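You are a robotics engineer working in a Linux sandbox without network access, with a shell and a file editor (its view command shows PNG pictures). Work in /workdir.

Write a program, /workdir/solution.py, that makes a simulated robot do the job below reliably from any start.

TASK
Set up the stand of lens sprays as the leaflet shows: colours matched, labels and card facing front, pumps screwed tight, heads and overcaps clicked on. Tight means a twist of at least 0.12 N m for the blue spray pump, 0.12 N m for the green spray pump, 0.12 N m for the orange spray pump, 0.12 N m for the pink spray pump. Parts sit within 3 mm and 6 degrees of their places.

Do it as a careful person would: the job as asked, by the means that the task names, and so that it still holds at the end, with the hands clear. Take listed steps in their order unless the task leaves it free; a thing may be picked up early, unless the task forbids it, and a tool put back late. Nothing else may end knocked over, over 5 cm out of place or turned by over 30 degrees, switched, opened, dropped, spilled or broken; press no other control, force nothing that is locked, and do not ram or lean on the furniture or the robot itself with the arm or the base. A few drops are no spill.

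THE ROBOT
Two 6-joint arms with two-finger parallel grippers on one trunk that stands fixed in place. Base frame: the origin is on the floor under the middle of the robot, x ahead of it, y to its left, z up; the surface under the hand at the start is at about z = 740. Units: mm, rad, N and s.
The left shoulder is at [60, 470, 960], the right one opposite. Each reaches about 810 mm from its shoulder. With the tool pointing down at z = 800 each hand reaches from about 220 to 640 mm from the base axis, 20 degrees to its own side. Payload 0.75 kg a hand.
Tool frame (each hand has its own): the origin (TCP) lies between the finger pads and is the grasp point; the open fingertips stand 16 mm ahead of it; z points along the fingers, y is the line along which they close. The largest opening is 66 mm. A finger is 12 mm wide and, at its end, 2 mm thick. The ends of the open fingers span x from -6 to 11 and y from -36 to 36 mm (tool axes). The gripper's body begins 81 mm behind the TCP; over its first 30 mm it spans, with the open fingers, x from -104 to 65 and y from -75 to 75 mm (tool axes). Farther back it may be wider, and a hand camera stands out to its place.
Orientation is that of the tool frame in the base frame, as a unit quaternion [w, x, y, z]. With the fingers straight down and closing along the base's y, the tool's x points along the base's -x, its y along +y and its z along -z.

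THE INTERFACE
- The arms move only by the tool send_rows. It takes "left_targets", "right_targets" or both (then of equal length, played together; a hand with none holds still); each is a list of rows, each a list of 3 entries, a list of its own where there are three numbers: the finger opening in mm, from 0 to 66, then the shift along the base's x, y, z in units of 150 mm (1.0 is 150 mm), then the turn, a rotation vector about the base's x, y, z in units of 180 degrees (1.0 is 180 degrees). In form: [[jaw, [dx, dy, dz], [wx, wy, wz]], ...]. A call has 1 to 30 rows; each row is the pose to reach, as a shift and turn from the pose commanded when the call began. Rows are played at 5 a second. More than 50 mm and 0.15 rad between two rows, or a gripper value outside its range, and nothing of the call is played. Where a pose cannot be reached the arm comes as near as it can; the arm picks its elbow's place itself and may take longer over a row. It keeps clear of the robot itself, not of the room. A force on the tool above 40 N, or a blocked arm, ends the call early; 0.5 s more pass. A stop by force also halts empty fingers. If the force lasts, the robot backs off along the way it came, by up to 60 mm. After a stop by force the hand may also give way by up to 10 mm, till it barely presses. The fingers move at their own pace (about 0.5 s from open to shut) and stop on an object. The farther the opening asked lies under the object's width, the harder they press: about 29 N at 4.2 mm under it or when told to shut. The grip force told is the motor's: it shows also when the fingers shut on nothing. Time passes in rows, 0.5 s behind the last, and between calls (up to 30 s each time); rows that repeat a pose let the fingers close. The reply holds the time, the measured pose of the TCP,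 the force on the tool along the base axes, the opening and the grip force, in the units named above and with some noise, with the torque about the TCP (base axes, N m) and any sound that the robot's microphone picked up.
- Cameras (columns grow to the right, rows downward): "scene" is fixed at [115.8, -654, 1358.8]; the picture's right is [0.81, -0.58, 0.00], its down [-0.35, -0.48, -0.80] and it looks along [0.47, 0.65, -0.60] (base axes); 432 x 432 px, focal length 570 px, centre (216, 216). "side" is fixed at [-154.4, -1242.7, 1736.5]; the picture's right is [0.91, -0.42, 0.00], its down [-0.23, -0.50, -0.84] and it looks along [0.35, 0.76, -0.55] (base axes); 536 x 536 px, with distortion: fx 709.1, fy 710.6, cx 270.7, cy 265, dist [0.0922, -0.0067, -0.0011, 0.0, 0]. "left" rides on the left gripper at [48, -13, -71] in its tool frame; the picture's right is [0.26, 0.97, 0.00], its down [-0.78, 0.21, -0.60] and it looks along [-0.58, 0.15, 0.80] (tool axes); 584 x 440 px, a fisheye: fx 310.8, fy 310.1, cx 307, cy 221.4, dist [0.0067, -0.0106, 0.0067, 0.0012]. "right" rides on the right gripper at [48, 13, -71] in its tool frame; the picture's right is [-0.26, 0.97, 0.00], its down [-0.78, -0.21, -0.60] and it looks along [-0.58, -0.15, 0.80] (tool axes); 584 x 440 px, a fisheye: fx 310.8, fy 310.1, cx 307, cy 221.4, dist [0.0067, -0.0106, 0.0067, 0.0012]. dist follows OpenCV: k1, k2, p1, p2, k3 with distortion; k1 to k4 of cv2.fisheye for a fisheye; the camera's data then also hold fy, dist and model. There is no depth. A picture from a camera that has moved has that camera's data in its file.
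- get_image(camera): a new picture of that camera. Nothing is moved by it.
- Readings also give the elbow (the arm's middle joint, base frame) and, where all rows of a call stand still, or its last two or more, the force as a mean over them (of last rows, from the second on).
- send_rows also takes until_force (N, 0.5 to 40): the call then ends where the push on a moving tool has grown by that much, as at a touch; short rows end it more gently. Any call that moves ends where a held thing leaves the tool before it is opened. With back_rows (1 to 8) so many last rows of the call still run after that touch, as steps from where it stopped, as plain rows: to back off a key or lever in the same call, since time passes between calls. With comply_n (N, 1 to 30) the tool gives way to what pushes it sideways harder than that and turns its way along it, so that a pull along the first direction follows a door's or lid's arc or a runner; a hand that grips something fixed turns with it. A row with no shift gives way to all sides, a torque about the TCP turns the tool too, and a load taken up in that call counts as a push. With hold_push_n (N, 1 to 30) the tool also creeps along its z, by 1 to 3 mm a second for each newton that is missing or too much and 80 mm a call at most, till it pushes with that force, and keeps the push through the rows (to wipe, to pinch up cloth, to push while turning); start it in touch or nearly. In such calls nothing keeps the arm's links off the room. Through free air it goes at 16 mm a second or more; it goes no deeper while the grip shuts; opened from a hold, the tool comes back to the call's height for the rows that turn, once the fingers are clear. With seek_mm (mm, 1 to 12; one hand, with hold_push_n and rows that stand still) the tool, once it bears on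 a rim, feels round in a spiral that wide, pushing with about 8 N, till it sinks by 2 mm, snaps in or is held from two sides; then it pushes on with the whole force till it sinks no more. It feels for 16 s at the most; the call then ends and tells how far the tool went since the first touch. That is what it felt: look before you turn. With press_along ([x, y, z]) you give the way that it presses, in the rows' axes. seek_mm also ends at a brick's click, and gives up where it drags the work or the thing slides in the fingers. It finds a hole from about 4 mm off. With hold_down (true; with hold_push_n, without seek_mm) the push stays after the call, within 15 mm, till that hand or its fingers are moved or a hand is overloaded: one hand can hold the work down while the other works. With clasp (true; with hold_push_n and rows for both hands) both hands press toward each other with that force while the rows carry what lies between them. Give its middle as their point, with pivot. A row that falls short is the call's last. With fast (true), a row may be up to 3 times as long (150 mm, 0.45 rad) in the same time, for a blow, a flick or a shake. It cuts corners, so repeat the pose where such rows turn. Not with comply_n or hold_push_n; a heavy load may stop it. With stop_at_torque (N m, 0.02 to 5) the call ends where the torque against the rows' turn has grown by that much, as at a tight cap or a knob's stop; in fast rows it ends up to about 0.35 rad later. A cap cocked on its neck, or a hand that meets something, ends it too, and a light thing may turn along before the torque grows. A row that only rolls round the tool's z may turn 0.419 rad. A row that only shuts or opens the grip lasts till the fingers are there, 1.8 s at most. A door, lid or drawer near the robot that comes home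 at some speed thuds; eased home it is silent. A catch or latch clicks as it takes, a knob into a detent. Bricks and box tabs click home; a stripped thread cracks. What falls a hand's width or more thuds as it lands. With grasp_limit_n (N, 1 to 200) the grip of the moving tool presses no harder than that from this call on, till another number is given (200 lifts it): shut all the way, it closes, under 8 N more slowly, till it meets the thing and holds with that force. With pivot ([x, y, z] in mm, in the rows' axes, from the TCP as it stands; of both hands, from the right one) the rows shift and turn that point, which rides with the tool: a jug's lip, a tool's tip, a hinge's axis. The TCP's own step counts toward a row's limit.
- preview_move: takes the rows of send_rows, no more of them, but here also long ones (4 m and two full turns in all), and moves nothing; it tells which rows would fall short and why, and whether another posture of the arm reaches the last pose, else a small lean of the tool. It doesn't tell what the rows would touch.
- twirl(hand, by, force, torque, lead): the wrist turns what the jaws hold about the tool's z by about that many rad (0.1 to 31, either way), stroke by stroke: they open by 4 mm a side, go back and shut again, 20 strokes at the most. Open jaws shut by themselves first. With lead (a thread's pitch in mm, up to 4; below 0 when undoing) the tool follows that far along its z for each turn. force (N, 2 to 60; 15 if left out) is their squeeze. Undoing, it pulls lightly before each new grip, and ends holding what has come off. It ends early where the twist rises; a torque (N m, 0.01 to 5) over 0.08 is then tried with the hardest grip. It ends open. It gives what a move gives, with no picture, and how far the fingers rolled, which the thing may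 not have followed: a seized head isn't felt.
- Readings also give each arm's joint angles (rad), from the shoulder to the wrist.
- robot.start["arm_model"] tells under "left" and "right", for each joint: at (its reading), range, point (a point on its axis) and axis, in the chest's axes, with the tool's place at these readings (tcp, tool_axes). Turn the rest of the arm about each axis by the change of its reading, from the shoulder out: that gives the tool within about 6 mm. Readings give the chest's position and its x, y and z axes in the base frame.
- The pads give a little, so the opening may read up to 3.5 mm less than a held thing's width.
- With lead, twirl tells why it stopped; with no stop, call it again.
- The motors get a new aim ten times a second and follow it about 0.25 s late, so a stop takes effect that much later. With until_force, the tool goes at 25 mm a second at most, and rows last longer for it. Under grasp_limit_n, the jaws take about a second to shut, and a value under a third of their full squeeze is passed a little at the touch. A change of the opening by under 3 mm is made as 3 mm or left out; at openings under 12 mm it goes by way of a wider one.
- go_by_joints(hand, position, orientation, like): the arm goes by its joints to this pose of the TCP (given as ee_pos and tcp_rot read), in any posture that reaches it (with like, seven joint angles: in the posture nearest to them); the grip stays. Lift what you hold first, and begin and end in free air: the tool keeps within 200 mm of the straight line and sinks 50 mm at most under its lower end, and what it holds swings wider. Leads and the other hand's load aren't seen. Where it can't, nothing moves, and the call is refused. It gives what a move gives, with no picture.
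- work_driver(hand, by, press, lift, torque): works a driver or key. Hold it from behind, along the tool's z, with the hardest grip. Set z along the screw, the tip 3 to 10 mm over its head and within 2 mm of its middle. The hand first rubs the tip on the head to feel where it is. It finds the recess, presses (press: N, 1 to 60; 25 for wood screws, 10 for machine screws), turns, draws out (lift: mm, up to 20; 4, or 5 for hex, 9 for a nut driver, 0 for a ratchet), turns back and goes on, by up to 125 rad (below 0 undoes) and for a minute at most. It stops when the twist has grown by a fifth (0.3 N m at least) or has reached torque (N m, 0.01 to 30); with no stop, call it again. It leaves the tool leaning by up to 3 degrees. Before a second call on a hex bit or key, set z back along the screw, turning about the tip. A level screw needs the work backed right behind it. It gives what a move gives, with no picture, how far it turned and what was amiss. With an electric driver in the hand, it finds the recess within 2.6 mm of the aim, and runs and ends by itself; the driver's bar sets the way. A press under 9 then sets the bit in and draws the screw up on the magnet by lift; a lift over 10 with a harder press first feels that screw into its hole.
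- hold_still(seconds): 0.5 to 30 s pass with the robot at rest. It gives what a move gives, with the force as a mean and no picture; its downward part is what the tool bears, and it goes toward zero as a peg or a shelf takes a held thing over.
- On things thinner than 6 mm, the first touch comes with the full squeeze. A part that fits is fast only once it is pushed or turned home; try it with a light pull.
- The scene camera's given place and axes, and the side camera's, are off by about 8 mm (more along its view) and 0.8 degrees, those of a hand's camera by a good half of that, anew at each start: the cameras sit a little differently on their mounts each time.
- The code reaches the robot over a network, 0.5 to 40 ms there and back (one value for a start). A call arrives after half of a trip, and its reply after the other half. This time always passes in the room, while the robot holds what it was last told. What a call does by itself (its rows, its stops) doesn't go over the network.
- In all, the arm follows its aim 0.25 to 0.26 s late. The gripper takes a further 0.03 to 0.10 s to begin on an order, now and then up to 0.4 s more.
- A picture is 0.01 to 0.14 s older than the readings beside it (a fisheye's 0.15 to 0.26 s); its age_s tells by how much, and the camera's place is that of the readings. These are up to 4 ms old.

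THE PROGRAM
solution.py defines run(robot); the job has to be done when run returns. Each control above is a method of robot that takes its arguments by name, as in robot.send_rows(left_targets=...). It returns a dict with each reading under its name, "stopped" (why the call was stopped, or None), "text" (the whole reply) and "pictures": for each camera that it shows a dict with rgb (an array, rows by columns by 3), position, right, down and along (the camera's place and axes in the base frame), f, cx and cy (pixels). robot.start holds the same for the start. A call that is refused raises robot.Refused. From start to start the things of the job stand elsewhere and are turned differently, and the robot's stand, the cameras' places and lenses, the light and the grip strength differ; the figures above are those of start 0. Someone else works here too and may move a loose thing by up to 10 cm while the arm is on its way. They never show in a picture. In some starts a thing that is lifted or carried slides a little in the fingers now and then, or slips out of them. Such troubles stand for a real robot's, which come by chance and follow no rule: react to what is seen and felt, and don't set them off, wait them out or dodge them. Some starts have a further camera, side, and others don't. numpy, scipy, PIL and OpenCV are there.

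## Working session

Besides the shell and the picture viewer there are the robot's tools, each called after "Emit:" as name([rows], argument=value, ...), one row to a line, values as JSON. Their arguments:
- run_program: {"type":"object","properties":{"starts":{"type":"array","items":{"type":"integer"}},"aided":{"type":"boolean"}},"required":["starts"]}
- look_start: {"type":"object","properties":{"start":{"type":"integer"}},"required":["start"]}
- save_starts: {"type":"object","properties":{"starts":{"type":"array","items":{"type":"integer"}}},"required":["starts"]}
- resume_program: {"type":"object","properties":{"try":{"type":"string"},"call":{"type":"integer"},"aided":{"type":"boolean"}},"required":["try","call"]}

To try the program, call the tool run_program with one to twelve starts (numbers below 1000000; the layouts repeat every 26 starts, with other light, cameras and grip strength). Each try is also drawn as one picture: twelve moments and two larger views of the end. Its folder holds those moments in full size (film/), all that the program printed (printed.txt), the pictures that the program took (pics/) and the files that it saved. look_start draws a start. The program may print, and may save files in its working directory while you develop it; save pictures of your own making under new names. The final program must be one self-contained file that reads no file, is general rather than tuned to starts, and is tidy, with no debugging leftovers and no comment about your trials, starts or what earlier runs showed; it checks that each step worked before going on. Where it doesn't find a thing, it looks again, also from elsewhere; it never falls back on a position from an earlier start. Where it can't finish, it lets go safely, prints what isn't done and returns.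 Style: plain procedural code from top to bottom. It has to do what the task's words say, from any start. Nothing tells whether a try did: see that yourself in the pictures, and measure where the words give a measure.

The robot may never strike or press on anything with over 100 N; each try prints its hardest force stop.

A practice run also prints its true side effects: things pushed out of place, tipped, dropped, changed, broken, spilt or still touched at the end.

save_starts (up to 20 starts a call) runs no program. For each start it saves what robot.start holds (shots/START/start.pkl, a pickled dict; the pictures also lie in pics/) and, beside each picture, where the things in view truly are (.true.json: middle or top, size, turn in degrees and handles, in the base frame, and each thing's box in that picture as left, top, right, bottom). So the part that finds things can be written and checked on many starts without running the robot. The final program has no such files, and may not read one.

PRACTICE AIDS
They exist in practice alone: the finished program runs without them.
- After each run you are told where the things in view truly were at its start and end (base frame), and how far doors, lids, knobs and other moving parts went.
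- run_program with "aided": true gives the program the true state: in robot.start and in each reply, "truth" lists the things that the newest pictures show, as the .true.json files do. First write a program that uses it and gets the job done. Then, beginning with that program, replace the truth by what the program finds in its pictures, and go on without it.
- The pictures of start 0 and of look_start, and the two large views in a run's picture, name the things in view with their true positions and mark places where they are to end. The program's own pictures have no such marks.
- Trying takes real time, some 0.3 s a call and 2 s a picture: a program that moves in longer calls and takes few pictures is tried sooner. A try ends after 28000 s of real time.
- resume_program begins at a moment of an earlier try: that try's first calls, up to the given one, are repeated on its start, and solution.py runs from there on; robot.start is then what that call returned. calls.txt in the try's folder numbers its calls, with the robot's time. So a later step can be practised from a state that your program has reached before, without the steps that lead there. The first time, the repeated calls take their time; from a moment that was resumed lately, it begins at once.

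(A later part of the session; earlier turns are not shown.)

```bash
cd /workdir; cat src/i_ops.py
```

```text
# ---------------------------------------------------------------- taking and setting down

GRIP = {"bottle": 20, "pump": 20, "head": 200, "cap": 200, "card": 200}
TIPS = {"bottle": (0.35, 0.7, 1.05), "pump": (0.35, 0.7), "head": (0.3,), "cap": (0.35,), "card": (0.15, 0.3)}
# narrow places on a thing's way down: its height over the seat there, the height on the thing of the
# part that has to enter, the height to go on to, and how low and how near the middle it is once through
GATES = {"bottle": [(20, 0, -5, 5, 4)], "pump": [(62, -50, 15, 57, 7), (12, 0, -1, 9, 3.5)],
         "head": [(6.9, 0, -2, 5.6, 3.4)], "cap": [(22.2, 0, 8, 14, 5)]}


def fit_resting(thing, views, wide=4.0, high=1.5):
    """Measures where a thing rests; what it sits on is measured first, with all things on it at their seats."""
    if thing.get("base"):
        fit_resting(thing["base"], views, *((1.0, 0.7) if thing["base"].get("base") else (3.0, 2.0)))
    elif thing["kind"] == "stand":
        thing["pose"] = moved(thing["pose"], 0.3 * (the("mat")["pose"] - thing["pose"])[2, 3] * UP)
        for rider in riders(thing):
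            rider["pose"] = rider["base"]["pose"] @ rider["seat"]
    b = thing["pose"]
    lean, yaw = 0.02 * (thing["kind"] == "card"), (0.04 if thing["kind"] in HOLDS else 0.006) * wide * has_heading(thing)
    quality = fit(thing, views, [wide, wide, high, lean, lean, yaw], max(2 * wide, 3))
    note("rest fit", name_of(thing), quality, thing["pose"][:3, 3] - b[:3, 3], rotvec(thing["pose"][:3, :3] @ b[:3, :3].T)[2] / DEG)
    return quality


def has_slipped_out(thing):
    return opening(thing["hand"]) < thing["width"] - max(1.2, 0.2 * thing["width"])


def fit_held(thing, views):
    """Measures how a thing sits in the fingers, which it may have slid, rolled or tipped in."""
    if has_slipped_out(thing):
        raise Failed(f"the {name_of(thing)} has slipped out")
    begin, pad, is_card = thing["pose"], PAD + (0, 0, 8), thing["kind"] == "card"
    swivel = 0.07 * (thing["kind"] in ("head", "bottle") and thing["width"] < 20)
    near, far = ([1.5, 0.4, 1.5, 0.02, 0.05, 0.02], 4), ([4, 0.4, 4, 0.02, 0.2, 0.02], 10)
    if is_card:
        near, far = ([1.5, 1.5, 1.5, 0.012, 0.015, 0.012], 4), ([8, 3, 8, 0.03, 0.08, 0.03], 22)
    rolled = [begin @ pose(rot=turn(2, side * angle)) for angle in (0.25, 0.5, 0.8) for side in (1, -1) if swivel]
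    tipped = [begin @ pose(7 * UP)] + [pose(pad, turn(1, side * angle)) @ pose(-pad) @ begin for angle in TIPS[thing["kind"]] for side in (1, -1)]
    # where to start, how to search, by how much the result has to be better, and the quality that makes the trial needless
    starts = [(begin, far, 0.12, 0.5)] + [(frame, near, 0.12, 0.46) for frame in rolled]
    starts += [(frame, far, 0.12, 0.46) if is_card else (frame, far, 0.2, 0.3) for frame in tipped]
    trials = [(fit(thing, views, *near, swivel), 0.0, thing["pose"])]
    for frame, search, margin, enough in starts:
        if max(trial[0] - trial[1] for trial in trials) < enough:
            thing["pose"] = frame
            trials.append((fit(thing, views, *search, swivel), margin, thing["pose"]))
    quality, _, thing["pose"] = max(trials, key=lambda trial: trial[0] - trial[1])
    note("held fit", name_of(thing), np.array([trial[0] for trial in trials]), thing["pose"][:3, 3] - begin[:3, 3], rotvec(thing["pose"][:3, :3] @ begin[:3, :3].T) / DEG)
    return quality


def grip(hand, force):
    play(hand, [], jaw=0, rest=7, grasp_limit_n=force)
    return opening(hand)


def is_free(hand, tool, jaw=None, margin=8.0):
    return joint_room(hand, tool) > 0 and clearance(hand, tool[None], jaw)[0] > margin


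def close_in(hand, thing, grasp, jaw):
    """Brings the open fingers round a thing, and measures its place on the way."""
    begin, views, is_card = place_of(thing), [], thing["kind"] == "card"
    tool = begin @ grasp
    if is_card:
        stops = [moved(backed_off(tool, 2), -aside * begin[:3, 0]) for aside in (80, 40)] + [backed_off(tool, 1.2)]
    else:
        stops = [backed_off(tool, 2.5), backed_off(tool, 1.2)]
    for stop in [stop for stop in stops if is_free(hand, stop, jaw, 3)] or [backed_off(tool)]:
        travel(hand, moved(stop, (place_of(thing) - begin)[:3, 3]), jaw=jaw)
        views.append(look(hand))
        quality = (fit_held if thing.get("hand") else fit_resting)(thing, views if is_card else views[-1:])
        if quality < 0.18:
            raise Failed(f"the {name_of(thing)} is not where it was")
    slide(hand, moved(backed_off(place_of(thing) @ grasp, 0.3), 8 * UP), pace=12, rest=1)
    if not is_card and fit_resting(thing, [views[-1], look(hand)], 2) < 0.6 * quality:
        raise Failed(f"the {name_of(thing)} is no longer where it was")
    slide(hand, moved(place_of(thing) @ grasp, 4 * UP), pace=6)
    descend(hand, place_of(thing) @ grasp, PAD + (0, 0, 10), within=0.8)


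def take(thing, plan):
    """Grips a thing as planned; from the other hand, if that one holds it."""
    hand, kind, giver, askew = plan["hand"], thing["kind"], thing.get("hand"), plan["askew"]
    if not giver:
        park(OTHER[hand])
    close_in(hand, thing, plan["take"], plan["width"] + (32 if askew else 26 if kind == "card" else 12))
    in_hand, home = inverse(tool_pose(hand)) @ place_of(thing), place_of(thing)
    if askew and not is_upright(thing):
        lever = home[:3, 2] * np.clip(3 * (plan["spot"] - SHAPES[kind][0]["middle"])[2], -28, 28)
        drive(hand, line_to(hand, moved(tool_pose(hand), np.sin(askew) * np.cross(UP, turn(2, askew) @ lever)), 3), pace=3)
    width = grip(hand, 12 if askew and kind == "card" else GRIP[kind])
    note("width", width, STATE["reading"][hand + "_gripper_force"])
    if not max(plan["width"] - 4, 1) < width < plan["width"] + 2.5 + (45 if kind == "card" else 12) * abs(askew):
        raise Failed(f"the fingers did not close on the {name_of(thing)}")
    thing.update(pose=in_hand, hand=hand, base=None, home=home, error=np.zeros(3), ready=False, width=min(width, plan["width"] - 1))
    centre_in_hand(thing, plan)
    if giver:
        withdraw(giver, 30)
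    elif kind == "card":
        lift_card(thing, askew)
    else:
        lift(hand, LIFT[kind])
        fit_held(thing, [look(hand)])


def lift_card(card, askew):
    """Lifts the card out of its groove till it lies flat between the fingers; if it jams, it is let down again."""
    hand, begin = card["hand"], tool_pose(card["hand"])
    try:
        lift(hand, LIFT["card"])
        while opening(hand) > 5 and (place_of(card) - card["home"])[2, 3] < 70:
            lift(hand, 20)
    except Failed:
        drive(hand, line_to(hand, begin, 3), pace=3)
        let_go(card)
        card.update(pose=card["home"], sure=False)
        raise
    if askew:
        grip(hand, GRIP["card"])
        note("width", opening(hand))
        fit_held(card, watch(OTHER[hand], apply(place_of(card), [60 * UP, 150 * UP]), [card], toward=FRONT + 0.5 * UP, away=270))


def centre_in_hand(thing, plan):
    """The closing fingers centre a thing between them and square it to their faces."""
    nominal, now = inverse(plan["grasp"]), thing["pose"]
    contact = apply(plan["grasp"], PAD + (0, 0, 8))
    rot = turn(1, rotvec(now[:3, :3] @ nominal[:3, :3].T)[1]) @ nominal[:3, :3]
    thing["pose"] = pose(apply(now, contact) * (1, 0, 1) + (0, PAD[1], 0) - rot @ contact, rot)


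def withdraw(hand, jaw):
    """Opens the fingers and backs off as far as there is room."""
    set_jaw(hand, jaw)
    for tool in [backed_off(tool_pose(hand), share) for share in (1.3, 1, 0.6)] + [moved(tool_pose(hand), 25 * UP)]:
        if joint_room(hand, tool) > -0.05:
            return slide(hand, tool, pace=8, rest=1)


def make_room(hand):
    """Parks the other hand, if it is empty and can get away."""
    try:
        if not load_of(OTHER[hand]):
            park(OTHER[hand])
    except Failed as trouble:
        print(trouble)


def let_go(thing, base=None):
    hand = thing["hand"]
    if base:
        make_room(hand)
    drive(hand, [joints(hand)], pace=4)
    thing.update(pose=place_of(thing), hand=None)
    if base:
        seat_on(thing, base, inverse(base["pose"]) @ thing["pose"])
    withdraw(hand, thing["width"] + (22 if thing["kind"] == "card" else 12))
    return hand


def tool_for(thing, goal, height=0.0):
    return moved(goal @ inverse(thing["pose"]), height * UP)


def best_goal(thing, goals, height=20.0):
    """Of several goals for a held thing, the one that its hand reaches best; a head faces as nearly to the front as it can."""
    hand, tools = thing["hand"], tool_for(thing, np.reshape(goals, (-1, 4, 4)))
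    room = np.minimum(joint_room(hand, tools), joint_room(hand, moved(tools, height * UP)))
    gap = np.full(len(tools), -np.inf)
    if (room > -0.08).any():
        gap[room > -0.08] = clearance(hand, tools[room > -0.08], opening(hand) + 10, loaded=False, alone=True)
    if not (gap > -2).any():
        raise Failed(f"the {name_of(thing)} cannot be brought to its place as it is held")
    reach, facing = solve_joints(hand, tools)[:, 2], np.array(goals)[:, 0, 0] * (thing["kind"] == "head")
    return goals[np.argmax(np.minimum(gap, 4) + 8 * np.minimum(room, 0.3) + 3 * np.minimum(reach, 1.2) + 60 * facing * (room > 0))]


def set_down(thing, goal, depth=0.0):
    """Sets a held thing down on the mat, or into a hole of some depth."""
    hand = thing["hand"]
    make_room(hand)
    travel(hand, tool_for(thing, goal, depth + 22))
    fit_held(thing, [look(hand)])
    slide(hand, tool_for(thing, goal, depth + 9), pace=6)
    descend(hand, tool_for(thing, goal), apply(thing["pose"], -depth * UP), depth or 4, -6, 3, 0.6 if depth else 2)
    let_go(thing)
    thing["pose"] = pose(thing["pose"][:3, 3], goal[:3, :3])
    if fit_resting(thing, [look(hand)], 3, 2) < 0.2:
        thing["sure"] = False


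def line_up(thing, base, seat, rot, height):
    """Brings a held thing right over its seat on a base, as the hand's camera sees both."""
    hand = thing["hand"]
    above = tool_for(thing, pose(apply(base["pose"], seat), rot), height + 15)
    back = moved(above, 6 * UP - 28 * unit(above[:3, 2] * (1, 1, 0)))
    travel(hand, back if is_free(hand, back, margin=3) else moved(above, 10 * UP))
    views = [look(hand)]
    fit_held(thing, views)
    fit_resting(base, views, *((1, 1) if base.get("base") else (3, 2)))
    goal = best_goal(thing, [pose(apply(base["pose"], seat), rot)], height)
    slide(hand, tool_for(thing, goal, height + 15), pace=10, rest=1)
    return goal


def stand_by(thing, base, point, sinking):
    """Brings the free hand's camera to the side of a held thing; tells whether it sees a point from there."""
    hand, watcher = thing["hand"], OTHER[thing["hand"]]
    tool = tool_pose(hand)
    across = tool[:3, 1] * np.sign(tool[:3, 1] @ (shoulder(watcher) - point))
    return not load_of(watcher) and watch(watcher, np.array([point, point + 10 * UP]), [thing, base],
                                          [{"eye": tool @ STATE["lens"][hand]["mount"]}], across + 0.5 * UP, 130, sinking) != []


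def look_from_side(thing, base, seat, tip, sight):
    """Measures with the other hand's camera by how much the holding hand's camera errs, mostly along its line of sight."""
    side, poses = look(OTHER[thing["hand"]]), [(other, other["pose"]) for other in STATE["things"].values()]
    point, place, in_stand = apply(place_of(thing), tip), apply(base["pose"], seat), not base.get("base")
    base_quality = fit_resting(base, [side], *((5, 2.5) if in_stand else (1, 1)))
    common, held, trials = apply(base["pose"], seat) - place, thing["pose"], []
    for guess in [common + thing["error"]] + [0 * UP] * in_stand:
        thing["pose"] = moved(held, guess @ tool_pose(thing["hand"])[:3, :3])
        trials.append((fit(thing, [side], [2, 2, 2, 0.015, 0.015, 0.015], 6), apply(place_of(thing), tip) - point - common))
    (quality, shift), other_sight = max(trials, key=lambda trial: trial[0]), unit(point - side["eye"][:3, 3])
    for other, frame in poses:
        other["pose"] = frame
    if min(quality, base_quality) > 0.28:
        own = (0.5 if in_stand else 0.05) * np.eye(3) + 16 * np.outer(sight, sight)
        thing["error"] = own @ np.linalg.solve(own + 0.5 * np.eye(3) + 16 * np.outer(other_sight, other_sight), shift)
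    note("  side", min(quality, base_quality), shift, "angle", np.arccos(sight @ other_sight) / DEG, "error", thing["error"])
    if in_stand and norm(thing["error"]) > 3.5:
        put(base, moved(base["pose"], -thing["error"]))
        thing["error"] = np.zeros(3)


def seen_goal(thing, base, seat, rot, tip, watched):
    """A held thing's goal as the cameras show it."""
    view = look(thing["hand"])
    if fit_held(thing, [view]) < 0.17:
        raise Failed(f"the {name_of(thing)} is not seen in the hand")
    if fit_resting(base, [view], *((1, 1) if base.get("base") else (2, 2))) < 0.15 and best_views(base, [view]):
        raise Failed(f"the {name_of(base)} is not where it was")
    if watched:
        look_from_side(thing, base, seat, tip, unit(apply(place_of(thing), tip) - view["eye"][:3, 3]))
    return pose(apply(base["pose"], seat) - thing["error"], rot)


def press(hand, limit):
    """Leans down with the fingertips by steps of a few newtons, up to a force or till a snap is heard, and eases off."""
    begin = apply(tool_pose(hand), FINGERTIP)
    for _ in range(16):
        force = np.array(STATE["reading"][hand + "_wrist_force"])
        if STATE["snaps"] or force[2] > limit - 1 or norm(force) > 35 or norm(apply(tool_pose(hand), FINGERTIP) - begin) > 12:
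            break
        push = jacobian(hand, joints(hand), begin)[:3].T @ (-(3.5 if norm(force) < 27 else 1.8) * UP) / STIFFNESS
        play(hand, [STATE["aim"][hand] + push], pace=3, rest=2)
        note("   press", apply(tool_pose(hand), FINGERTIP) - begin, STATE["reading"][hand + "_mean force"])
    drive(hand, [joints(hand)], pace=6)
    return force[2]


def pass_gate(thing, base, seat, goal, gate, watched, aside):
    """Centres a held thing just over a gate and lowers it; returns its goal and whether it got through."""
    hand, (entry, tip, lowest, passed, near) = thing["hand"], gate
    for _ in range(5):
        descend(hand, tool_for(thing, moved(goal, aside)), apply(thing["pose"], tip * UP), entry, entry + 3.5)
        goal = seen_goal(thing, base, seat, goal[:3, :3], tip * UP, watched)
        miss = miss_at(hand, tool_for(thing, moved(goal, aside)), apply(thing["pose"], tip * UP), entry)
        note("  MISS", name_of(thing), miss[:2], (place_of(thing) - goal)[2, 3], miss[3:] / DEG)
        over = (place_of(thing) - goal)[2, 3] - entry
        if norm(miss[3:]) > 3.5 * DEG or norm(miss[:2]) > (2.5 if -1.5 < over < 1 else 5):
            lift(hand, 9)
            slide(hand, tool_for(thing, best_goal(thing, [goal], entry), entry + 12), pace=8)
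        elif norm(miss[:2]) < 1.5 or over < -1:
            break
    for rubbed in (False, True):
        height = descend(hand, tool_for(thing, moved(goal, aside)), apply(thing["pose"], tip * UP), entry, lowest, min(entry / 3, 4))
        if STATE["snaps"]:
            return goal, True
        if height > lowest + 1 or thing["kind"] in ("head", "cap"):
            goal = seen_goal(thing, base, seat, goal[:3, :3], tip * UP, watched)
        miss = (place_of(thing) - goal)[:3, 3]
        note("  DOWN", name_of(thing), miss, STATE["reading"][hand + "_wrist_force"])
        if miss[2] < passed and norm(miss[:2]) < (near if miss[2] < passed - 1.4 else near / 2):
            return goal, thing["kind"] != "head" or takes_stem(thing, base, goal, watched)
        if not rubbed and not tip and miss[2] > entry - 5:
            if not rub(hand, tool_for(thing, goal), thing["pose"][:3, 3]) and thing["kind"] in ("bottle", "pump"):
                break
    return goal, False


def takes_stem(head, pump, goal, watched):
    """Presses a held head; tells whether it snaps on or is at least well down the stem."""
    press(head["hand"], 26)
    if STATE["snaps"]:
        return True
    miss = (place_of(head) - seen_goal(head, pump, SEATS["head"], goal[:3, :3], 0 * UP, watched))[:3, 3]
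    note("PRESSED", name_of(head), miss)
    return miss[2] < 3.6 and norm(miss[:2]) < 2


def insert(thing, base, seat, rot):
    """Lowers a held thing through its gates to a seat on a base; where it bears on a rim, it is lifted and tried anew."""
    hand, gates = thing["hand"], GATES[thing["kind"]]
    goal = line_up(thing, base, seat, rot, gates[0][0])
    watched = stand_by(thing, base, goal[:3, 3] + gates[-1][0] * UP, gates[0][0] + 15)
    note("WATCHED", watched)
    goal = seen_goal(thing, base, seat, goal[:3, :3], gates[0][1] * UP, watched)
    ahead = unit(tool_pose(hand)[:3, 2] * (1, 1, 0))
    for gate in gates:
        for along, across in ((0, 0), (0, 0), (1, 0), (-1, 0), (0, 1), (0, -1)):
            goal, through = pass_gate(thing, base, seat, goal, gate, watched, along * ahead + across * np.cross(UP, ahead))
            if through or not draw_out(thing, gate[0] + 8 - (place_of(thing) - goal)[2, 3]):
                break
            slide(hand, tool_for(thing, goal, gate[0] + 11), pace=6)
        else:
            raise Failed(f"the {name_of(thing)} does not go into its place")


def pick_up(thing, goals):
    """Takes a thing in a grasp that suits one of its goals; where none does, it is set down on the way."""
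    for stops in range(6):
        if thing.get("hand") and thing["ready"]:
            return
        if not thing["sure"]:
            inspect(thing)
        stations = way_stations(thing)
        if thing["sure"]:
            plan = plan_move(thing, goals, stations, makeshift=(6 if stops else 16) * (thing["kind"] == "head"))
        else:
            plan = plan_move(thing, [frame for frame in stations if norm(rotvec(frame[:3, :3] @ thing["pose"][:3, :3].T)) > 1])
        if plan is None:
            raise Failed(f"no way is found to move the {name_of(thing)}")
        note("PLAN", name_of(thing), STATE["dbg"])
        take(thing, plan)
        thing["ready"] = plan["last"] and thing["sure"]
        if not thing["ready"]:
            set_down(thing, plan["goal"])
    raise Failed(f"the {name_of(thing)} could not be taken the right way round")


# ---------------------------------------------------------------- mishaps

def base_under(load):
    """The bottle or the pump on which a held part belongs, if the part is right over it."""
    base = STATE["things"].get(("bottle" if load["kind"] == "pump" else "pump", load["colour"]))
    if load["kind"] in SEATS and base and (np.abs(place_of(load)[:3, 3] - apply(base["pose"], SEATS[load["kind"]])) < (10, 10, 24)).all():
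        return base
    return None


def has_come_along(bottle, shift, view):
    """Whether a picture shows a bottle shifted rather than at rest."""
    rest, qualities = bottle["pose"], []
    for frame in (moved(rest, shift), rest):
        put(bottle, frame)
        qualities.append(fit(bottle, [view], [1, 1, 1, 0.02, 0.02, 0.02], 3))
    put(bottle, rest)
    note("ALONG", np.array(qualities), shift)
    return qualities[0] > qualities[1] + 0.08


def draw_out(load, height):
    """Lifts a held thing and tells whether it came free; if its bottle comes along, both are let down again."""
    hand, begin, engaged = load["hand"], place_of(load), base_under(load)
    if not STATE["snaps"]:
        lift(hand, 12 if engaged else max(height, 6))
    shift = (place_of(load) - begin)[:3, 3]
    if STATE["snaps"] or (engaged and has_come_along(the("bottle", load["colour"]), shift, look(hand))):
        drive(hand, line_to(hand, tool_for(load, begin), 3), pace=3)
        return False
    if height > shift[2] + 5:
        lift(hand, height - shift[2])
    return True


def put_aside(load):
    """Sets a held thing down where it can be taken anew: a pump in its rack, anything else on the mat."""
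    if load["kind"] == "pump" and load["home"][2, 2] > 0.9:
        return set_down(load, best_goal(load, turned(load["home"], 15), LIFT["pump"]), 50)
    rot = place_of(load)[:3, :3]
    try:
        goal = best_goal(load, [moved(station, up * UP) for station in way_stations(load) for up in (0, 4)])
    except Failed:
        goal = best_goal(load, [resting(load["kind"], spot + 10 * UP, turn(2, yaw * DEG) @ rot)
                                for spot in free_spots(load) for yaw in range(0, 360, 30)])
    set_down(load, goal)


def recover(keep):
    """Frees the hands after a mishap; the card stays held, and if asked, so does a part that is held right."""
    for hand in sorted(HANDS, key=lambda hand: load_of(hand) is None):
        load = load_of(hand)
        if load and has_slipped_out(load):
            base = base_under(load)
            load.update(pose=place_of(load), hand=None, sure=False)
            if base:
                seat_on(load, base, pose(SEATS[load["kind"]] + 3 * UP))
            elif load["kind"] != "card":
                load["pose"] = moved(load["pose"], (MAT_TOP + 15 - middle_of(load)[2]) * UP)
                STATE["things"].pop((load["kind"], load["colour"]))
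        elif load:
            points, base = apply(place_of(load), outer_points(load)), base_under(load)
            height = next((up for up in range(0, 100, 8) if gaps(points + up * UP, 0, (load,)).min() > 5), 0)
            if height and not draw_out(load, height + 6):
                let_go(load, base)
        if not load_of(hand) and clearance(hand, tool_pose(hand)[None], alone=True)[0] < 10:
            withdraw(hand, max(opening(hand) + 12, STATE["jaw"][hand]))
    for load in filter(None, map(load_of, HANDS)):
        if load["kind"] != "card" and not (keep and load["ready"]):
            put_aside(load)
    check_stand()


def attempt(step, thing, tries=4):
    """Does a step on a thing, if need be several times; tells whether it worked."""
    STATE["snaps"], worked = thing.get("snaps", 0), False
    for left in range(tries)[::-1]:
        try:
            step(thing)
            worked = True
            break
        except Failed as trouble:
            print(f"{name_of(thing)}: {trouble}")
            note("TROUBLE", step.__name__, BASE[0] + len(TEXTS))
        for _ in range(3):
            try:
                recover(left % 2 == 1)
                break
            except Failed as trouble:
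                print(f"while freeing the hands: {trouble}")
        thing["sure"] = bool(thing.get("hand"))
    thing["snaps"], STATE["snaps"] = STATE["snaps"], 0
    return worked
```

```bash
cd /workdir; cat src/j_job.py src/k_run.py; cat mk.sh dev/stop.py dev/j.py; ls -la runs/026_start*/ | grep -E "pkl|:$" | grep -E "v0|:$" | awk '{print $5,$9,$1}' | tr '\n' ';'
```

```text
# ---------------------------------------------------------------- the steps of the leaflet

TWIST, THREAD_LENGTH, THREAD_PITCH = 0.12, 6.0, 2.0
CARD_TILT, CARD_ENDS = 5.5 * DEG, np.array([[0, -110, 0], [0, 110, 0]])
FACE_ON, EDGE_ON = (-1, 0.3, 0.6), (-0.4, 1, 0.3)


def seated(base, seat):
    """The pose at a seat on a base, facing the way that the stand faces."""
    return pose(apply(base["pose"], seat), the("stand")["pose"][:3, :3])


def misplacement(thing, seat, hand):
    """Looks how far a thing that was let go lies off its seat: the shift, and the turn about the upright."""
    views, back, base = [look(hand)], backed_off(tool_pose(hand), 1.2), thing["base"]
    if is_free(hand, back):
        slide(hand, back, jaw=max(STATE["jaw"][hand], 30), rest=1)
        views.append(look(hand))
    trials = []
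    for place in (seat, thing["seat"][:3, 3]):
        seat_on(thing, base, inverse(base["pose"]) @ seated(base, place))
        trials.append((fit_resting(thing, views, 1.5, 2.5) * (0.85 if trials else 1), inverse(base["pose"]) @ thing["pose"]))
    quality, found = max(trials, key=lambda trial: trial[0])
    seat_on(thing, base, found)
    if quality < SEEN[thing["kind"]]:
        raise Failed(f"the {name_of(thing)} is not seen in its place")
    if thing["kind"] == "bottle":
        if mark_shown(thing, views, thing["pose"]) < 0.5:
            orient(thing, views + view_of(middle_of(thing)[None], [thing], toward=FRONT + 0.6 * UP, away=200))
        seat_on(thing, base, inverse(base["pose"]) @ thing["pose"])
    miss = inverse(seated(base, seat)) @ thing["pose"]
    note("RESULT", name_of(thing), miss[:3, 3], rotvec(miss[:3, :3])[2] / DEG, np.array([trial[0] for trial in trials]))
    return miss[:3, 3], rotvec(miss[:3, :3])[2]


def stand_bottle(bottle):
    stand, seat = the("stand"), POCKETS[bottle["colour"]]
    pick_up(bottle, [seated(stand, seat)])
    insert(bottle, stand, seat, stand["pose"][:3, :3])
    shift, yaw = misplacement(bottle, seat, let_go(bottle, stand))
    if norm(shift) > 5 or abs(yaw) > 10 * DEG:
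        raise Failed("it does not sit in its pocket with the label to the front")
    seat_on(bottle, stand, pose(seat))


def drop_in(pump, bottle):
    """Sets a pump loosely on a bottle's neck."""
    goals, loose = turned(seated(bottle, SEATS["pump"]), 15), SEATS["pump"] + THREAD_LENGTH * UP
    pump["turns"] = 0.0
    pick_up(pump, goals)
    insert(pump, bottle, SEATS["pump"], best_goal(pump, goals, 80)[:3, :3])
    if norm(misplacement(pump, loose, let_go(pump, bottle))[0]) > 5:
        raise Failed("it does not sit on the neck")


def screwing_arc(pump):
    """The hand, and its grasps along the best stroke round a pump's collar."""
    best = (-np.inf, None, None)
    for hand in HANDS:
        for pitch in (35, 45, 55, 65):
            rots = aimed(np.arange(165, -166, -15) * DEG, pitch * DEG)
            grasps = pose(10.5 * UP - rots @ (PAD + (0, 0, 10)), rots)
            tools = moved(grasps, pump["pose"][:3, 3])
            cost = posture_cost(hand, tools, "head")
            cost[clearance(hand, moved(tools, -6 * UP), 36, (pump,), alone=True) < 0] = np.inf
            for count in (9, 7, 5, 4):
                merits = 0.75 * count - np.lib.stride_tricks.sliding_window_view(cost, count).max(1)
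                if merits.max() > best[0]:
                    best = (merits.max(), hand, grasps[merits.argmax():][:count])
    if best[1] is None:
        raise Failed("neither hand can turn it")
    return best[1:]


def stroke(hand, pump, grasps, force, free=None, limit=np.inf):
    """Turns the fingers round a pump, open or shut with a force, and goes back.

    Given the twists of a free stroke, it goes piece by piece, returns the twists read beyond
    those, and ends where three in a row pass a limit.
    """
    middle, twists = pump["pose"][:3, 3], []
    path = solve_joints(hand, moved(grasps[1:], middle))
    if force:
        grip(hand, force)
    for piece in [path] if free is None else path[:, None]:
        drive(hand, piece, force=-2 * UP * bool(force), point=middle, pace=12, rest=1)
        twists += [0.0] * len(piece) if free is None else [STATE["reading"][hand + "_ft_torque"][2] - free[len(twists)]]
        if len(twists) > 2 and np.mean(twists[-3:]) > limit:
            break
    drive(hand, [joints(hand)])
    set_jaw(hand, 36)
    drive(hand, solve_joints(hand, moved(grasps[len(twists)::-1], middle + 2 * UP)), pace=25)
    learn_bias(hand)
    return twists


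def screw_tight(pump, bottle):
    """Turns a pump down its thread stroke by stroke, till a firm grip meets well over the twist asked for."""
    hand, grasps = screwing_arc(pump)
    note("ARC", hand, len(grasps), np.arctan2(grasps[0, 1, 2], grasps[0, 0, 2]) / DEG, np.arcsin(-grasps[0, 2, 2]) / DEG)
    park(OTHER[hand])
    follow_thread(pump, bottle)
    close_in(hand, pump, inverse(pump["pose"]) @ moved(grasps[0], pump["pose"][:3, 3]), 36)
    follow_thread(pump, bottle)
    free, force, tight, most = stroke(hand, pump, grasps, 0, np.zeros(len(grasps))), 14, False, pump["turns"] + 6
    while pump["turns"] < most and not tight:
        follow_thread(pump, bottle)
        if fit_resting(bottle, [look(hand)], 1.0, 0.4) < 0.12:
            raise Failed("it is not seen between the fingers")
        descend(hand, moved(grasps[0], pump["pose"][:3, 3]), PAD + (0, 0, 10), within=0.8)
        limit, near = TWIST if force == 14 else 1.5 * TWIST, (pump["turns"] + 0.6) * THREAD_PITCH > THREAD_LENGTH
        twists = stroke(hand, pump, grasps, force, free if near else None, limit)
        pump["turns"] += len(twists) / 24
        note("STROKE", pump["turns"], force, np.array(twists))
        tight = force > 14 and np.mean(twists[-3:]) > limit
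        if np.mean(twists[-3:]) > TWIST or (pump["turns"] - 1) * THREAD_PITCH > THREAD_LENGTH:
            force = min(force + 6, 38)
    withdraw(hand, 36)
    if not tight:
        raise Failed("it does not get tight")
    misplacement(pump, SEATS["pump"], hand)
    seat_on(pump, bottle, pose(SEATS["pump"]))


def follow_thread(pump, bottle):
    seat_on(pump, bottle, pose(SEATS["pump"] + max(THREAD_LENGTH - pump["turns"] * THREAD_PITCH, 0) * UP))


def fit_pump(pump):
    bottle = the("bottle", pump["colour"])
    if pump.get("base") and not pump["sure"]:
        inspect(pump)
    if not pump.get("base"):
        drop_in(pump, bottle)
    mark("screw_" + pump["colour"])
    screw_tight(pump, bottle)


def press_top(thing):
    """Leans on the top of a head or an overcap with shut fingertips; returns the hand and the force reached."""
    rots = aimed(*lattice(np.arange(-180, 180, 15), [45, 55, 65]).T * DEG)
    top = apply(thing["pose"], 2 * SHAPES[thing["kind"]][0]["middle"])
    tools = pose(top - rots @ FINGERTIP, rots)
    costs = np.array([np.where(clearance(hand, tools, 30, (thing,), alone=True) > 3, posture_cost(hand, tools, "cap"), np.inf)
                      + norm(solve_joints(hand, tools) - joints(hand)) for hand in HANDS])
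    if not np.isfinite(costs.min()):
        raise Failed("neither hand can press it")
    number, k = np.unravel_index(costs.argmin(), costs.shape)
    hand = HANDS[number]
    note("TOP", hand, np.arctan2(rots[k, 1, 2], rots[k, 0, 2]) / DEG, np.arcsin(-rots[k, 2, 2]) / DEG)
    park(OTHER[hand])
    close_in(hand, thing, inverse(thing["pose"]) @ tools[k], 0)
    force = press(hand, 33)
    withdraw(hand, 0)
    return hand, force


def click_on(thing):
    """Sets a head or an overcap on its pump and presses it till it snaps home."""
    pump, seat = the("pump", thing["colour"]), SEATS[thing["kind"]]
    if thing.get("base") and not thing["sure"] and not STATE["snaps"]:
        inspect(thing)
    if not STATE["snaps"] and (not thing.get("base") or thing["seat"][2, 3] > seat[2] + 13):
        goals = turned(seated(pump, seat), 15)
        pick_up(thing, goals)
        mark("held_" + name_of(thing).replace(" ", "_"))
        insert(thing, pump, seat, best_goal(thing, goals, 45)[:3, :3])
        shift = misplacement(thing, seat, let_go(thing, pump))[0]
        if not STATE["snaps"] and (norm(shift[:2]) > 5 or shift[2] > 13):
            raise Failed("it does not sit on its pump")
    firm = 0
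    for _ in range(3):
        if not STATE["snaps"] and firm < 2:
            seat_on(thing, pump, pose(seat + np.clip(thing["seat"][2, 3] - seat[2], 1, 6) * UP))
            hand, force = press_top(thing)
            firm += misplacement(thing, seat, hand)[0][2] < 2 and force > 27
    note("SNAPPED", STATE["snaps"], firm)
    if not STATE["snaps"] and firm < 2:
        raise Failed("it does not click on")
    seat_on(thing, pump, pose(seat))


def hold_card(card, goal, hands):
    """Has one of some hands hold the card so that it reaches a goal; if need be, they pass it on."""
    between = pose((420, 0, MAT_TOP + 145), the("stand")["pose"][:3, :3])
    goal = between if goal is None else goal
    for takes in range(5):
        hand = card.get("hand")
        if hand in hands:
            tools = np.array([tool_for(card, goal, up) for up in (0, 40)])
            stretched = solve_joints(hand, tools)[:, 2].min() < 0.6 and OTHER[hand] in hands and takes < 2
            if joint_room(hand, tools).min() > -0.06 and not stretched:
                return
        if hand:
            park(OTHER[hand])
            travel(hand, tool_for(card, between), pace=20)
        elif not card["sure"]:
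            find_card(card)
            card["sure"] = True
        plan = plan_move(card, [goal] if hand else [goal, between], hands=hands, makeshift=4) or plan_move(card, [between])
        if plan is None:
            break
        note("PLAN card", STATE["dbg"])
        take(card, plan)
        mark("card_" + card["hand"])
    raise Failed("no way is found to move it")


def fit_corner(card, corner, view, slot=None):
    """Measures the held card in a picture; a corner's distance stays as it was, or is given by the slot that it is in."""
    known = apply(place_of(card), corner)
    sight = unit(known - view["eye"][:3, 3])
    if fit_held(card, [view]) < 0.2:
        raise Failed("it is not seen in the hand")
    way = sight * (1, 1, 0)
    if slot is not None and abs(sight @ slot[:3, 0]) > 0.4:
        known, way = apply(slot, corner), slot[:3, 0]
    shift = (known - apply(place_of(card), corner)) @ way / (sight @ way) * sight
    card["pose"] = moved(card["pose"], shift @ tool_pose(card["hand"])[:3, :3])


def corner_miss(card, goal, corner):
    """Looks how far a corner of the held card is from its goal, along the stand's axes."""
    fit_corner(card, corner, look(OTHER[card["hand"]]))
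    miss = (apply(place_of(card), corner) - apply(goal, corner)) @ the("stand")["pose"][:3, :3]
    note("  corner", miss, rotvec(place_of(card)[:3, :3] @ goal[:3, :3].T) / DEG)
    return miss


def heights_in_slot(card, corner):
    """Looks where the slot is, and how high over its floor are the corner that is in it and the other one."""
    view, stand = look(OTHER[card["hand"]]), the("stand")
    fit_resting(stand, [view], 2.5, 0.5)
    slot = stand["pose"] @ pose(SLOT)
    fit_corner(card, corner, view, slot)
    heights = apply(inverse(slot) @ place_of(card), [corner, -corner])[:, 2]
    note(" LEVEL", (apply(inverse(slot) @ place_of(card), corner) - corner).round(), round(heights[1]))
    if heights[0] > 19:
        raise Failed("its corner has left the slot")
    return slot, heights


def swing_corner(card, corner, across, drop):
    """One small step by waist and shoulder alone, which takes a corner of the card across and down."""
    slopes = jacobian(card["hand"], joints(card["hand"]), apply(place_of(card), corner))[:3, :2]
    change = np.linalg.solve(np.array([the("stand")["pose"][:3, 0], -UP]) @ slopes, (across, drop))
    nudge(card["hand"], np.pad(change, (0, 4)), drop)


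def watch_corner(card, base, place, corner, toward):
    """A list of one picture of a groove's end and the card over it."""
    points = apply(base["pose"] @ place, [corner + 20 * UP, 0.8 * corner + 100 * UP])
    return watch(OTHER[card["hand"]], points, [card, base], (), np.multiply(toward, (1, np.sign(corner[1]), 1)), 200)


def find_groove(card, tilted, corner, depth, sweep):
    """Lowers a corner of the card onto a groove and sweeps it across; tells whether it drops in."""
    asides = list(sweep * np.array([0, 0, 1, 2, 1, 0, -1, -2]))
    drive(card["hand"], solve_joints(card["hand"], np.array([tool_for(card, tilted, depth + up) for up in (21, 17, 13)])), pace=4)
    learn_bias(card["hand"])
    for _ in range(22):
        across, _, height = corner_miss(card, tilted, corner) - depth * UP
        if height < -3:
            return abs(across) < 4.5
        asides = asides[int(height < 1):]
        if not asides:
            break
        astray = asides[0] - across
        drop = 1.5 if height < 1 else np.clip(height + (-3 if abs(astray) > 0.7 else 1), 0, 3)
        swing_corner(card, corner, np.clip(0.8 * astray, -3, 3), drop)
    return False


def dip_corner(card, base, place, depth, lowest, hands):
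    """Sinks the tilted card's far corner to a height in a groove, a little short of its end; returns that corner."""
    hold_card(card, base["pose"] @ place, hands)
    hand, far = card["hand"], SIDE[card["hand"]]
    corner = np.array([0, 110 * far, 0])
    slanted = place @ pose(corner - (0, 10 * far, 0), turn(0, -CARD_TILT * far)) @ pose(-corner)
    park(OTHER[hand])
    travel(hand, tool_for(card, base["pose"] @ slanted, depth + 25), pace=20)
    for sweep in (0.8, -1.0, 1.3):
        views = watch_corner(card, base, place, corner, FACE_ON) + watch_corner(card, base, place, corner, EDGE_ON)
        if min(fit_resting(base, views, 4, 2.5), fit_held(card, views)) < 0.2:
            raise Failed("it is not seen over the groove")
        fit_resting(base, views[-1:], 0.7, 0.5)
        mark("card_over")
        tilted = base["pose"] @ slanted
        if find_groove(card, tilted, corner, depth, sweep):
            break
        lift(hand, 20)
    else:
        raise Failed("its corner does not find the groove")
    note(" SINK")
    height = (apply(place_of(card), corner) - apply(tilted, corner))[2]
    for _ in range(8):
        if height < lowest + 1.5:
            break
        swing_corner(card, corner, 0, min(height - lowest, 3.5))
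        height = corner_miss(card, tilted, corner)[2]
    if height > depth - 6:
        raise Failed("its corner does not sink into the groove")
    return corner


def leave_card(card, goal):
    """Lets the card go and looks how high its two ends rest over a goal."""
    watcher = OTHER[let_go(card)]
    quality = fit_card(card, [look(watcher)], [card["pose"], goal])
    heights = apply(inverse(goal) @ card["pose"], CARD_ENDS)[:, 2]
    note("MISS card", quality, heights, rotvec(card["pose"][:3, :3]) / DEG)
    if quality < 0.2:
        raise Failed("it is not seen in the groove")
    return heights


def card_to_slot(card):
    """With one corner in the slot, the card is slid to that end, levelled and let down."""
    stand = the("stand")
    corner = dip_corner(card, stand, pose(SLOT), 20, 9, HANDS)
    hand = card["hand"]
    views = [look(OTHER[hand])] + watch_corner(card, stand, pose(SLOT), corner, FACE_ON)
    fit_resting(stand, views, 1.5, 1)
    fit_held(card, views)
    slot, heights = stand["pose"] @ pose(SLOT), [8]
    note(" ENDS", apply(inverse(slot) @ place_of(card), corner) - corner, apply(inverse(slot) @ place_of(card), -corner)[2])
    for push in (3, 5, 7, 9):
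        for tilt in (CARD_TILT, 0):
            place = pose(corner + push * unit(corner), turn(0, -tilt * SIDE[hand])) @ pose(-corner)
            drive(hand, line_to(hand, tool_for(card, slot @ place, np.clip(heights[0], 3, 8)), 2), pace=2)
            slot, heights = heights_in_slot(card, corner)
        if heights[1] < 16:
            break
    else:
        raise Failed("its other corner does not find the slot")
    for height in (0, -3):
        aside = (place_of(card) - slot)[:3, 3] * (1, 1, 0)
        drive(hand, line_to(hand, tool_for(card, moved(slot, aside), height), 2), pace=2)
        slot, heights = heights_in_slot(card, corner)
        if heights.max() < 4:
            break
    if leave_card(card, slot).max() > 5:
        raise Failed("it does not sit down in the slot")


def card_to_holder(card):
    """The holder's groove is no longer than the card, so the card's left end is left resting on its rim."""
    place = pose(GROOVE, turn(1, -2 * DEG))
    dip_corner(card, the("holder"), place, 18, 2, ["left"])
    if leave_card(card, the("holder")["pose"] @ place).min() > 10:
        raise Failed("it does not sit down in the holder")


def is_behind_card(thing):
    x, y, _ = apply(inverse(the("holder")["pose"]), middle_of(thing)) - GROOVE
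    return x > 0 and abs(y) < 170


def bring_forward(bottle):
    """The right hand holds the card out of the way while the left one sets a bottle down in the open."""
    hold_card(the("card"), None, ["right"])
    park("left")
    park("right")
    inspect(bottle)
    plan = plan_move(bottle, way_stations(bottle))
    if plan is None:
        raise Failed("no way is found to take it from behind the card")
    note("PLAN", name_of(bottle), STATE["dbg"])
    take(bottle, plan)
    set_down(bottle, plan["goal"])


# ---------------------------------------------------------------- the job

STEPS = (("bottle", stand_bottle), ("pump", fit_pump), ("head", click_on), ("cap", click_on))


def set_up(parts, done):
    card, colours = the("card"), ONLY(parts)
    for kind, step in STEPS:
        for _ in range(2):
            for thing in sorted((parts[kind, colour] for colour in colours), key=is_behind_card):
                if name_of(thing) in done:
                    continue
                mark(kind + "_" + thing["colour"])
                if kind == "bottle" and is_behind_card(thing):
                    attempt(bring_forward, thing, 3)
                    mark("brought")
                    if card.get("hand") and not attempt(card_to_holder, card, 3):
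                        attempt(card_to_slot, card, 3)
                    mark("returned")
                if attempt(step, thing):
                    done.append(name_of(thing))
        colours = [colour for colour in colours if f"{colour} {kind}" in done]
        if STOP == kind:
            return
    mark("card")
    if attempt(card_to_slot, card, 4):
        done.append("card")


def give_up(load):
    """Lowers a thing that could not be put anywhere till it bears, and lets it go."""
    hand = load["hand"]
    height = apply(place_of(load), outer_points(load))[:, 2].min() - MAT_TOP + 12
    descend(hand, moved(tool_pose(hand), -height * UP), FINGERTIP, height + 5)
    let_go(load)


def job(robot, parts=None, done=None):
    done = done or []
    try:
        if parts is None:
            take_over(robot)
            parts = find_all(survey())
        STATE["parts"], STATE["done"] = parts, done
        set_up(parts, done)
    except Failed as trouble:
        print(trouble)
    for hand in HANDS:
        try:
            if load_of(hand):
                give_up(load_of(hand))
            park(hand)
        except Failed as trouble:
            print(trouble)
    left = [name for name in [f"{colour} {kind}" for kind, _ in STEPS for colour in COLOURS] + ["card"] if name not in done]
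    print("Not done: " + ", ".join(left) if left else "The stand is set up.")
#!/bin/bash
cd /workdir; cat src/[a-y]_*.py dev/dbg.py dev/common.py "$@" > solution.py; python3 -m py_compile solution.py
STOP=None; MOST=14
def ONLY(parts): return COLOURS

def run(robot):
  try:
    if 'SAVED' in globals():
        restore(robot); job(robot,STATE['parts'],STATE['done'])
    else: job(robot)
  except Enough: print("enough")
  finally: dump()
  runs/026_start100/:;15791270 v0000.pkl -rw-r--r--;16580757 v0200.pkl -rw-r--r--;4400034 v0400.pkl -rw-r--r--;  runs/026_start102/:;16133630 v0000.pkl -rw-r--r--;16183606 v0200.pkl -rw-r--r--;6630933 v0400.pkl -rw-r--r--;  runs/026_start67/:;17208456 v0000.pkl -rw-r--r--;17957428 v0200.pkl -rw-r--r--;6058326 v0400.pkl -rw-r--r--;  runs/026_start79/:;14342292 v0000.pkl -rw-r--r--;14768289 v0200.pkl -rw-r--r--;6534888 v0400.pkl -rw-r--r--;  runs/026_start81/:;15154381 v0000.pkl -rw-r--r--;15502884 v0200.pkl -rw-r--r--;6521538 v0400.pkl -rw-r--r--;  runs/026_start84/:;14447335 v0000.pkl -rw-r--r--;14530801 v0200.pkl -rw-r--r--;3948424 v0400.pkl -rw-r--r--;  runs/026_start85/:;14816787 v0000.pkl -rw-r--r--;15430388 v0200.pkl -rw-r--r--;6699649 v0400.pkl -rw-r--r--;  runs/026_start89/:;15580372 v0000.pkl -rw-r--r--;3319181 v0200.pkl -rw-r--r--;  runs/026_start91/:;15557579 v0000.pkl -rw-r--r--;15905115 v0200.pkl -rw-r--r--;801349 v0400.pkl -rw-r--r--;  runs/026_start92/:;16272173 v0000.pkl -rw-r--r--;15576671 v0200.pkl -rw-r--r--;6103405 v0400.pkl -rw-r--r--;  runs/026_start94/:;15478871 v0000.pkl -rw-r--r--;16683808 v0200.pkl -rw-r--r--;825286 v0400.pkl -rw-r--r--;  runs/026_start95/:;16294178 v0000.pkl -rw-r--r--;17051766 v0200.pkl -rw-r--r--;5051155 v0400.pkl -rw-r--r--;
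```

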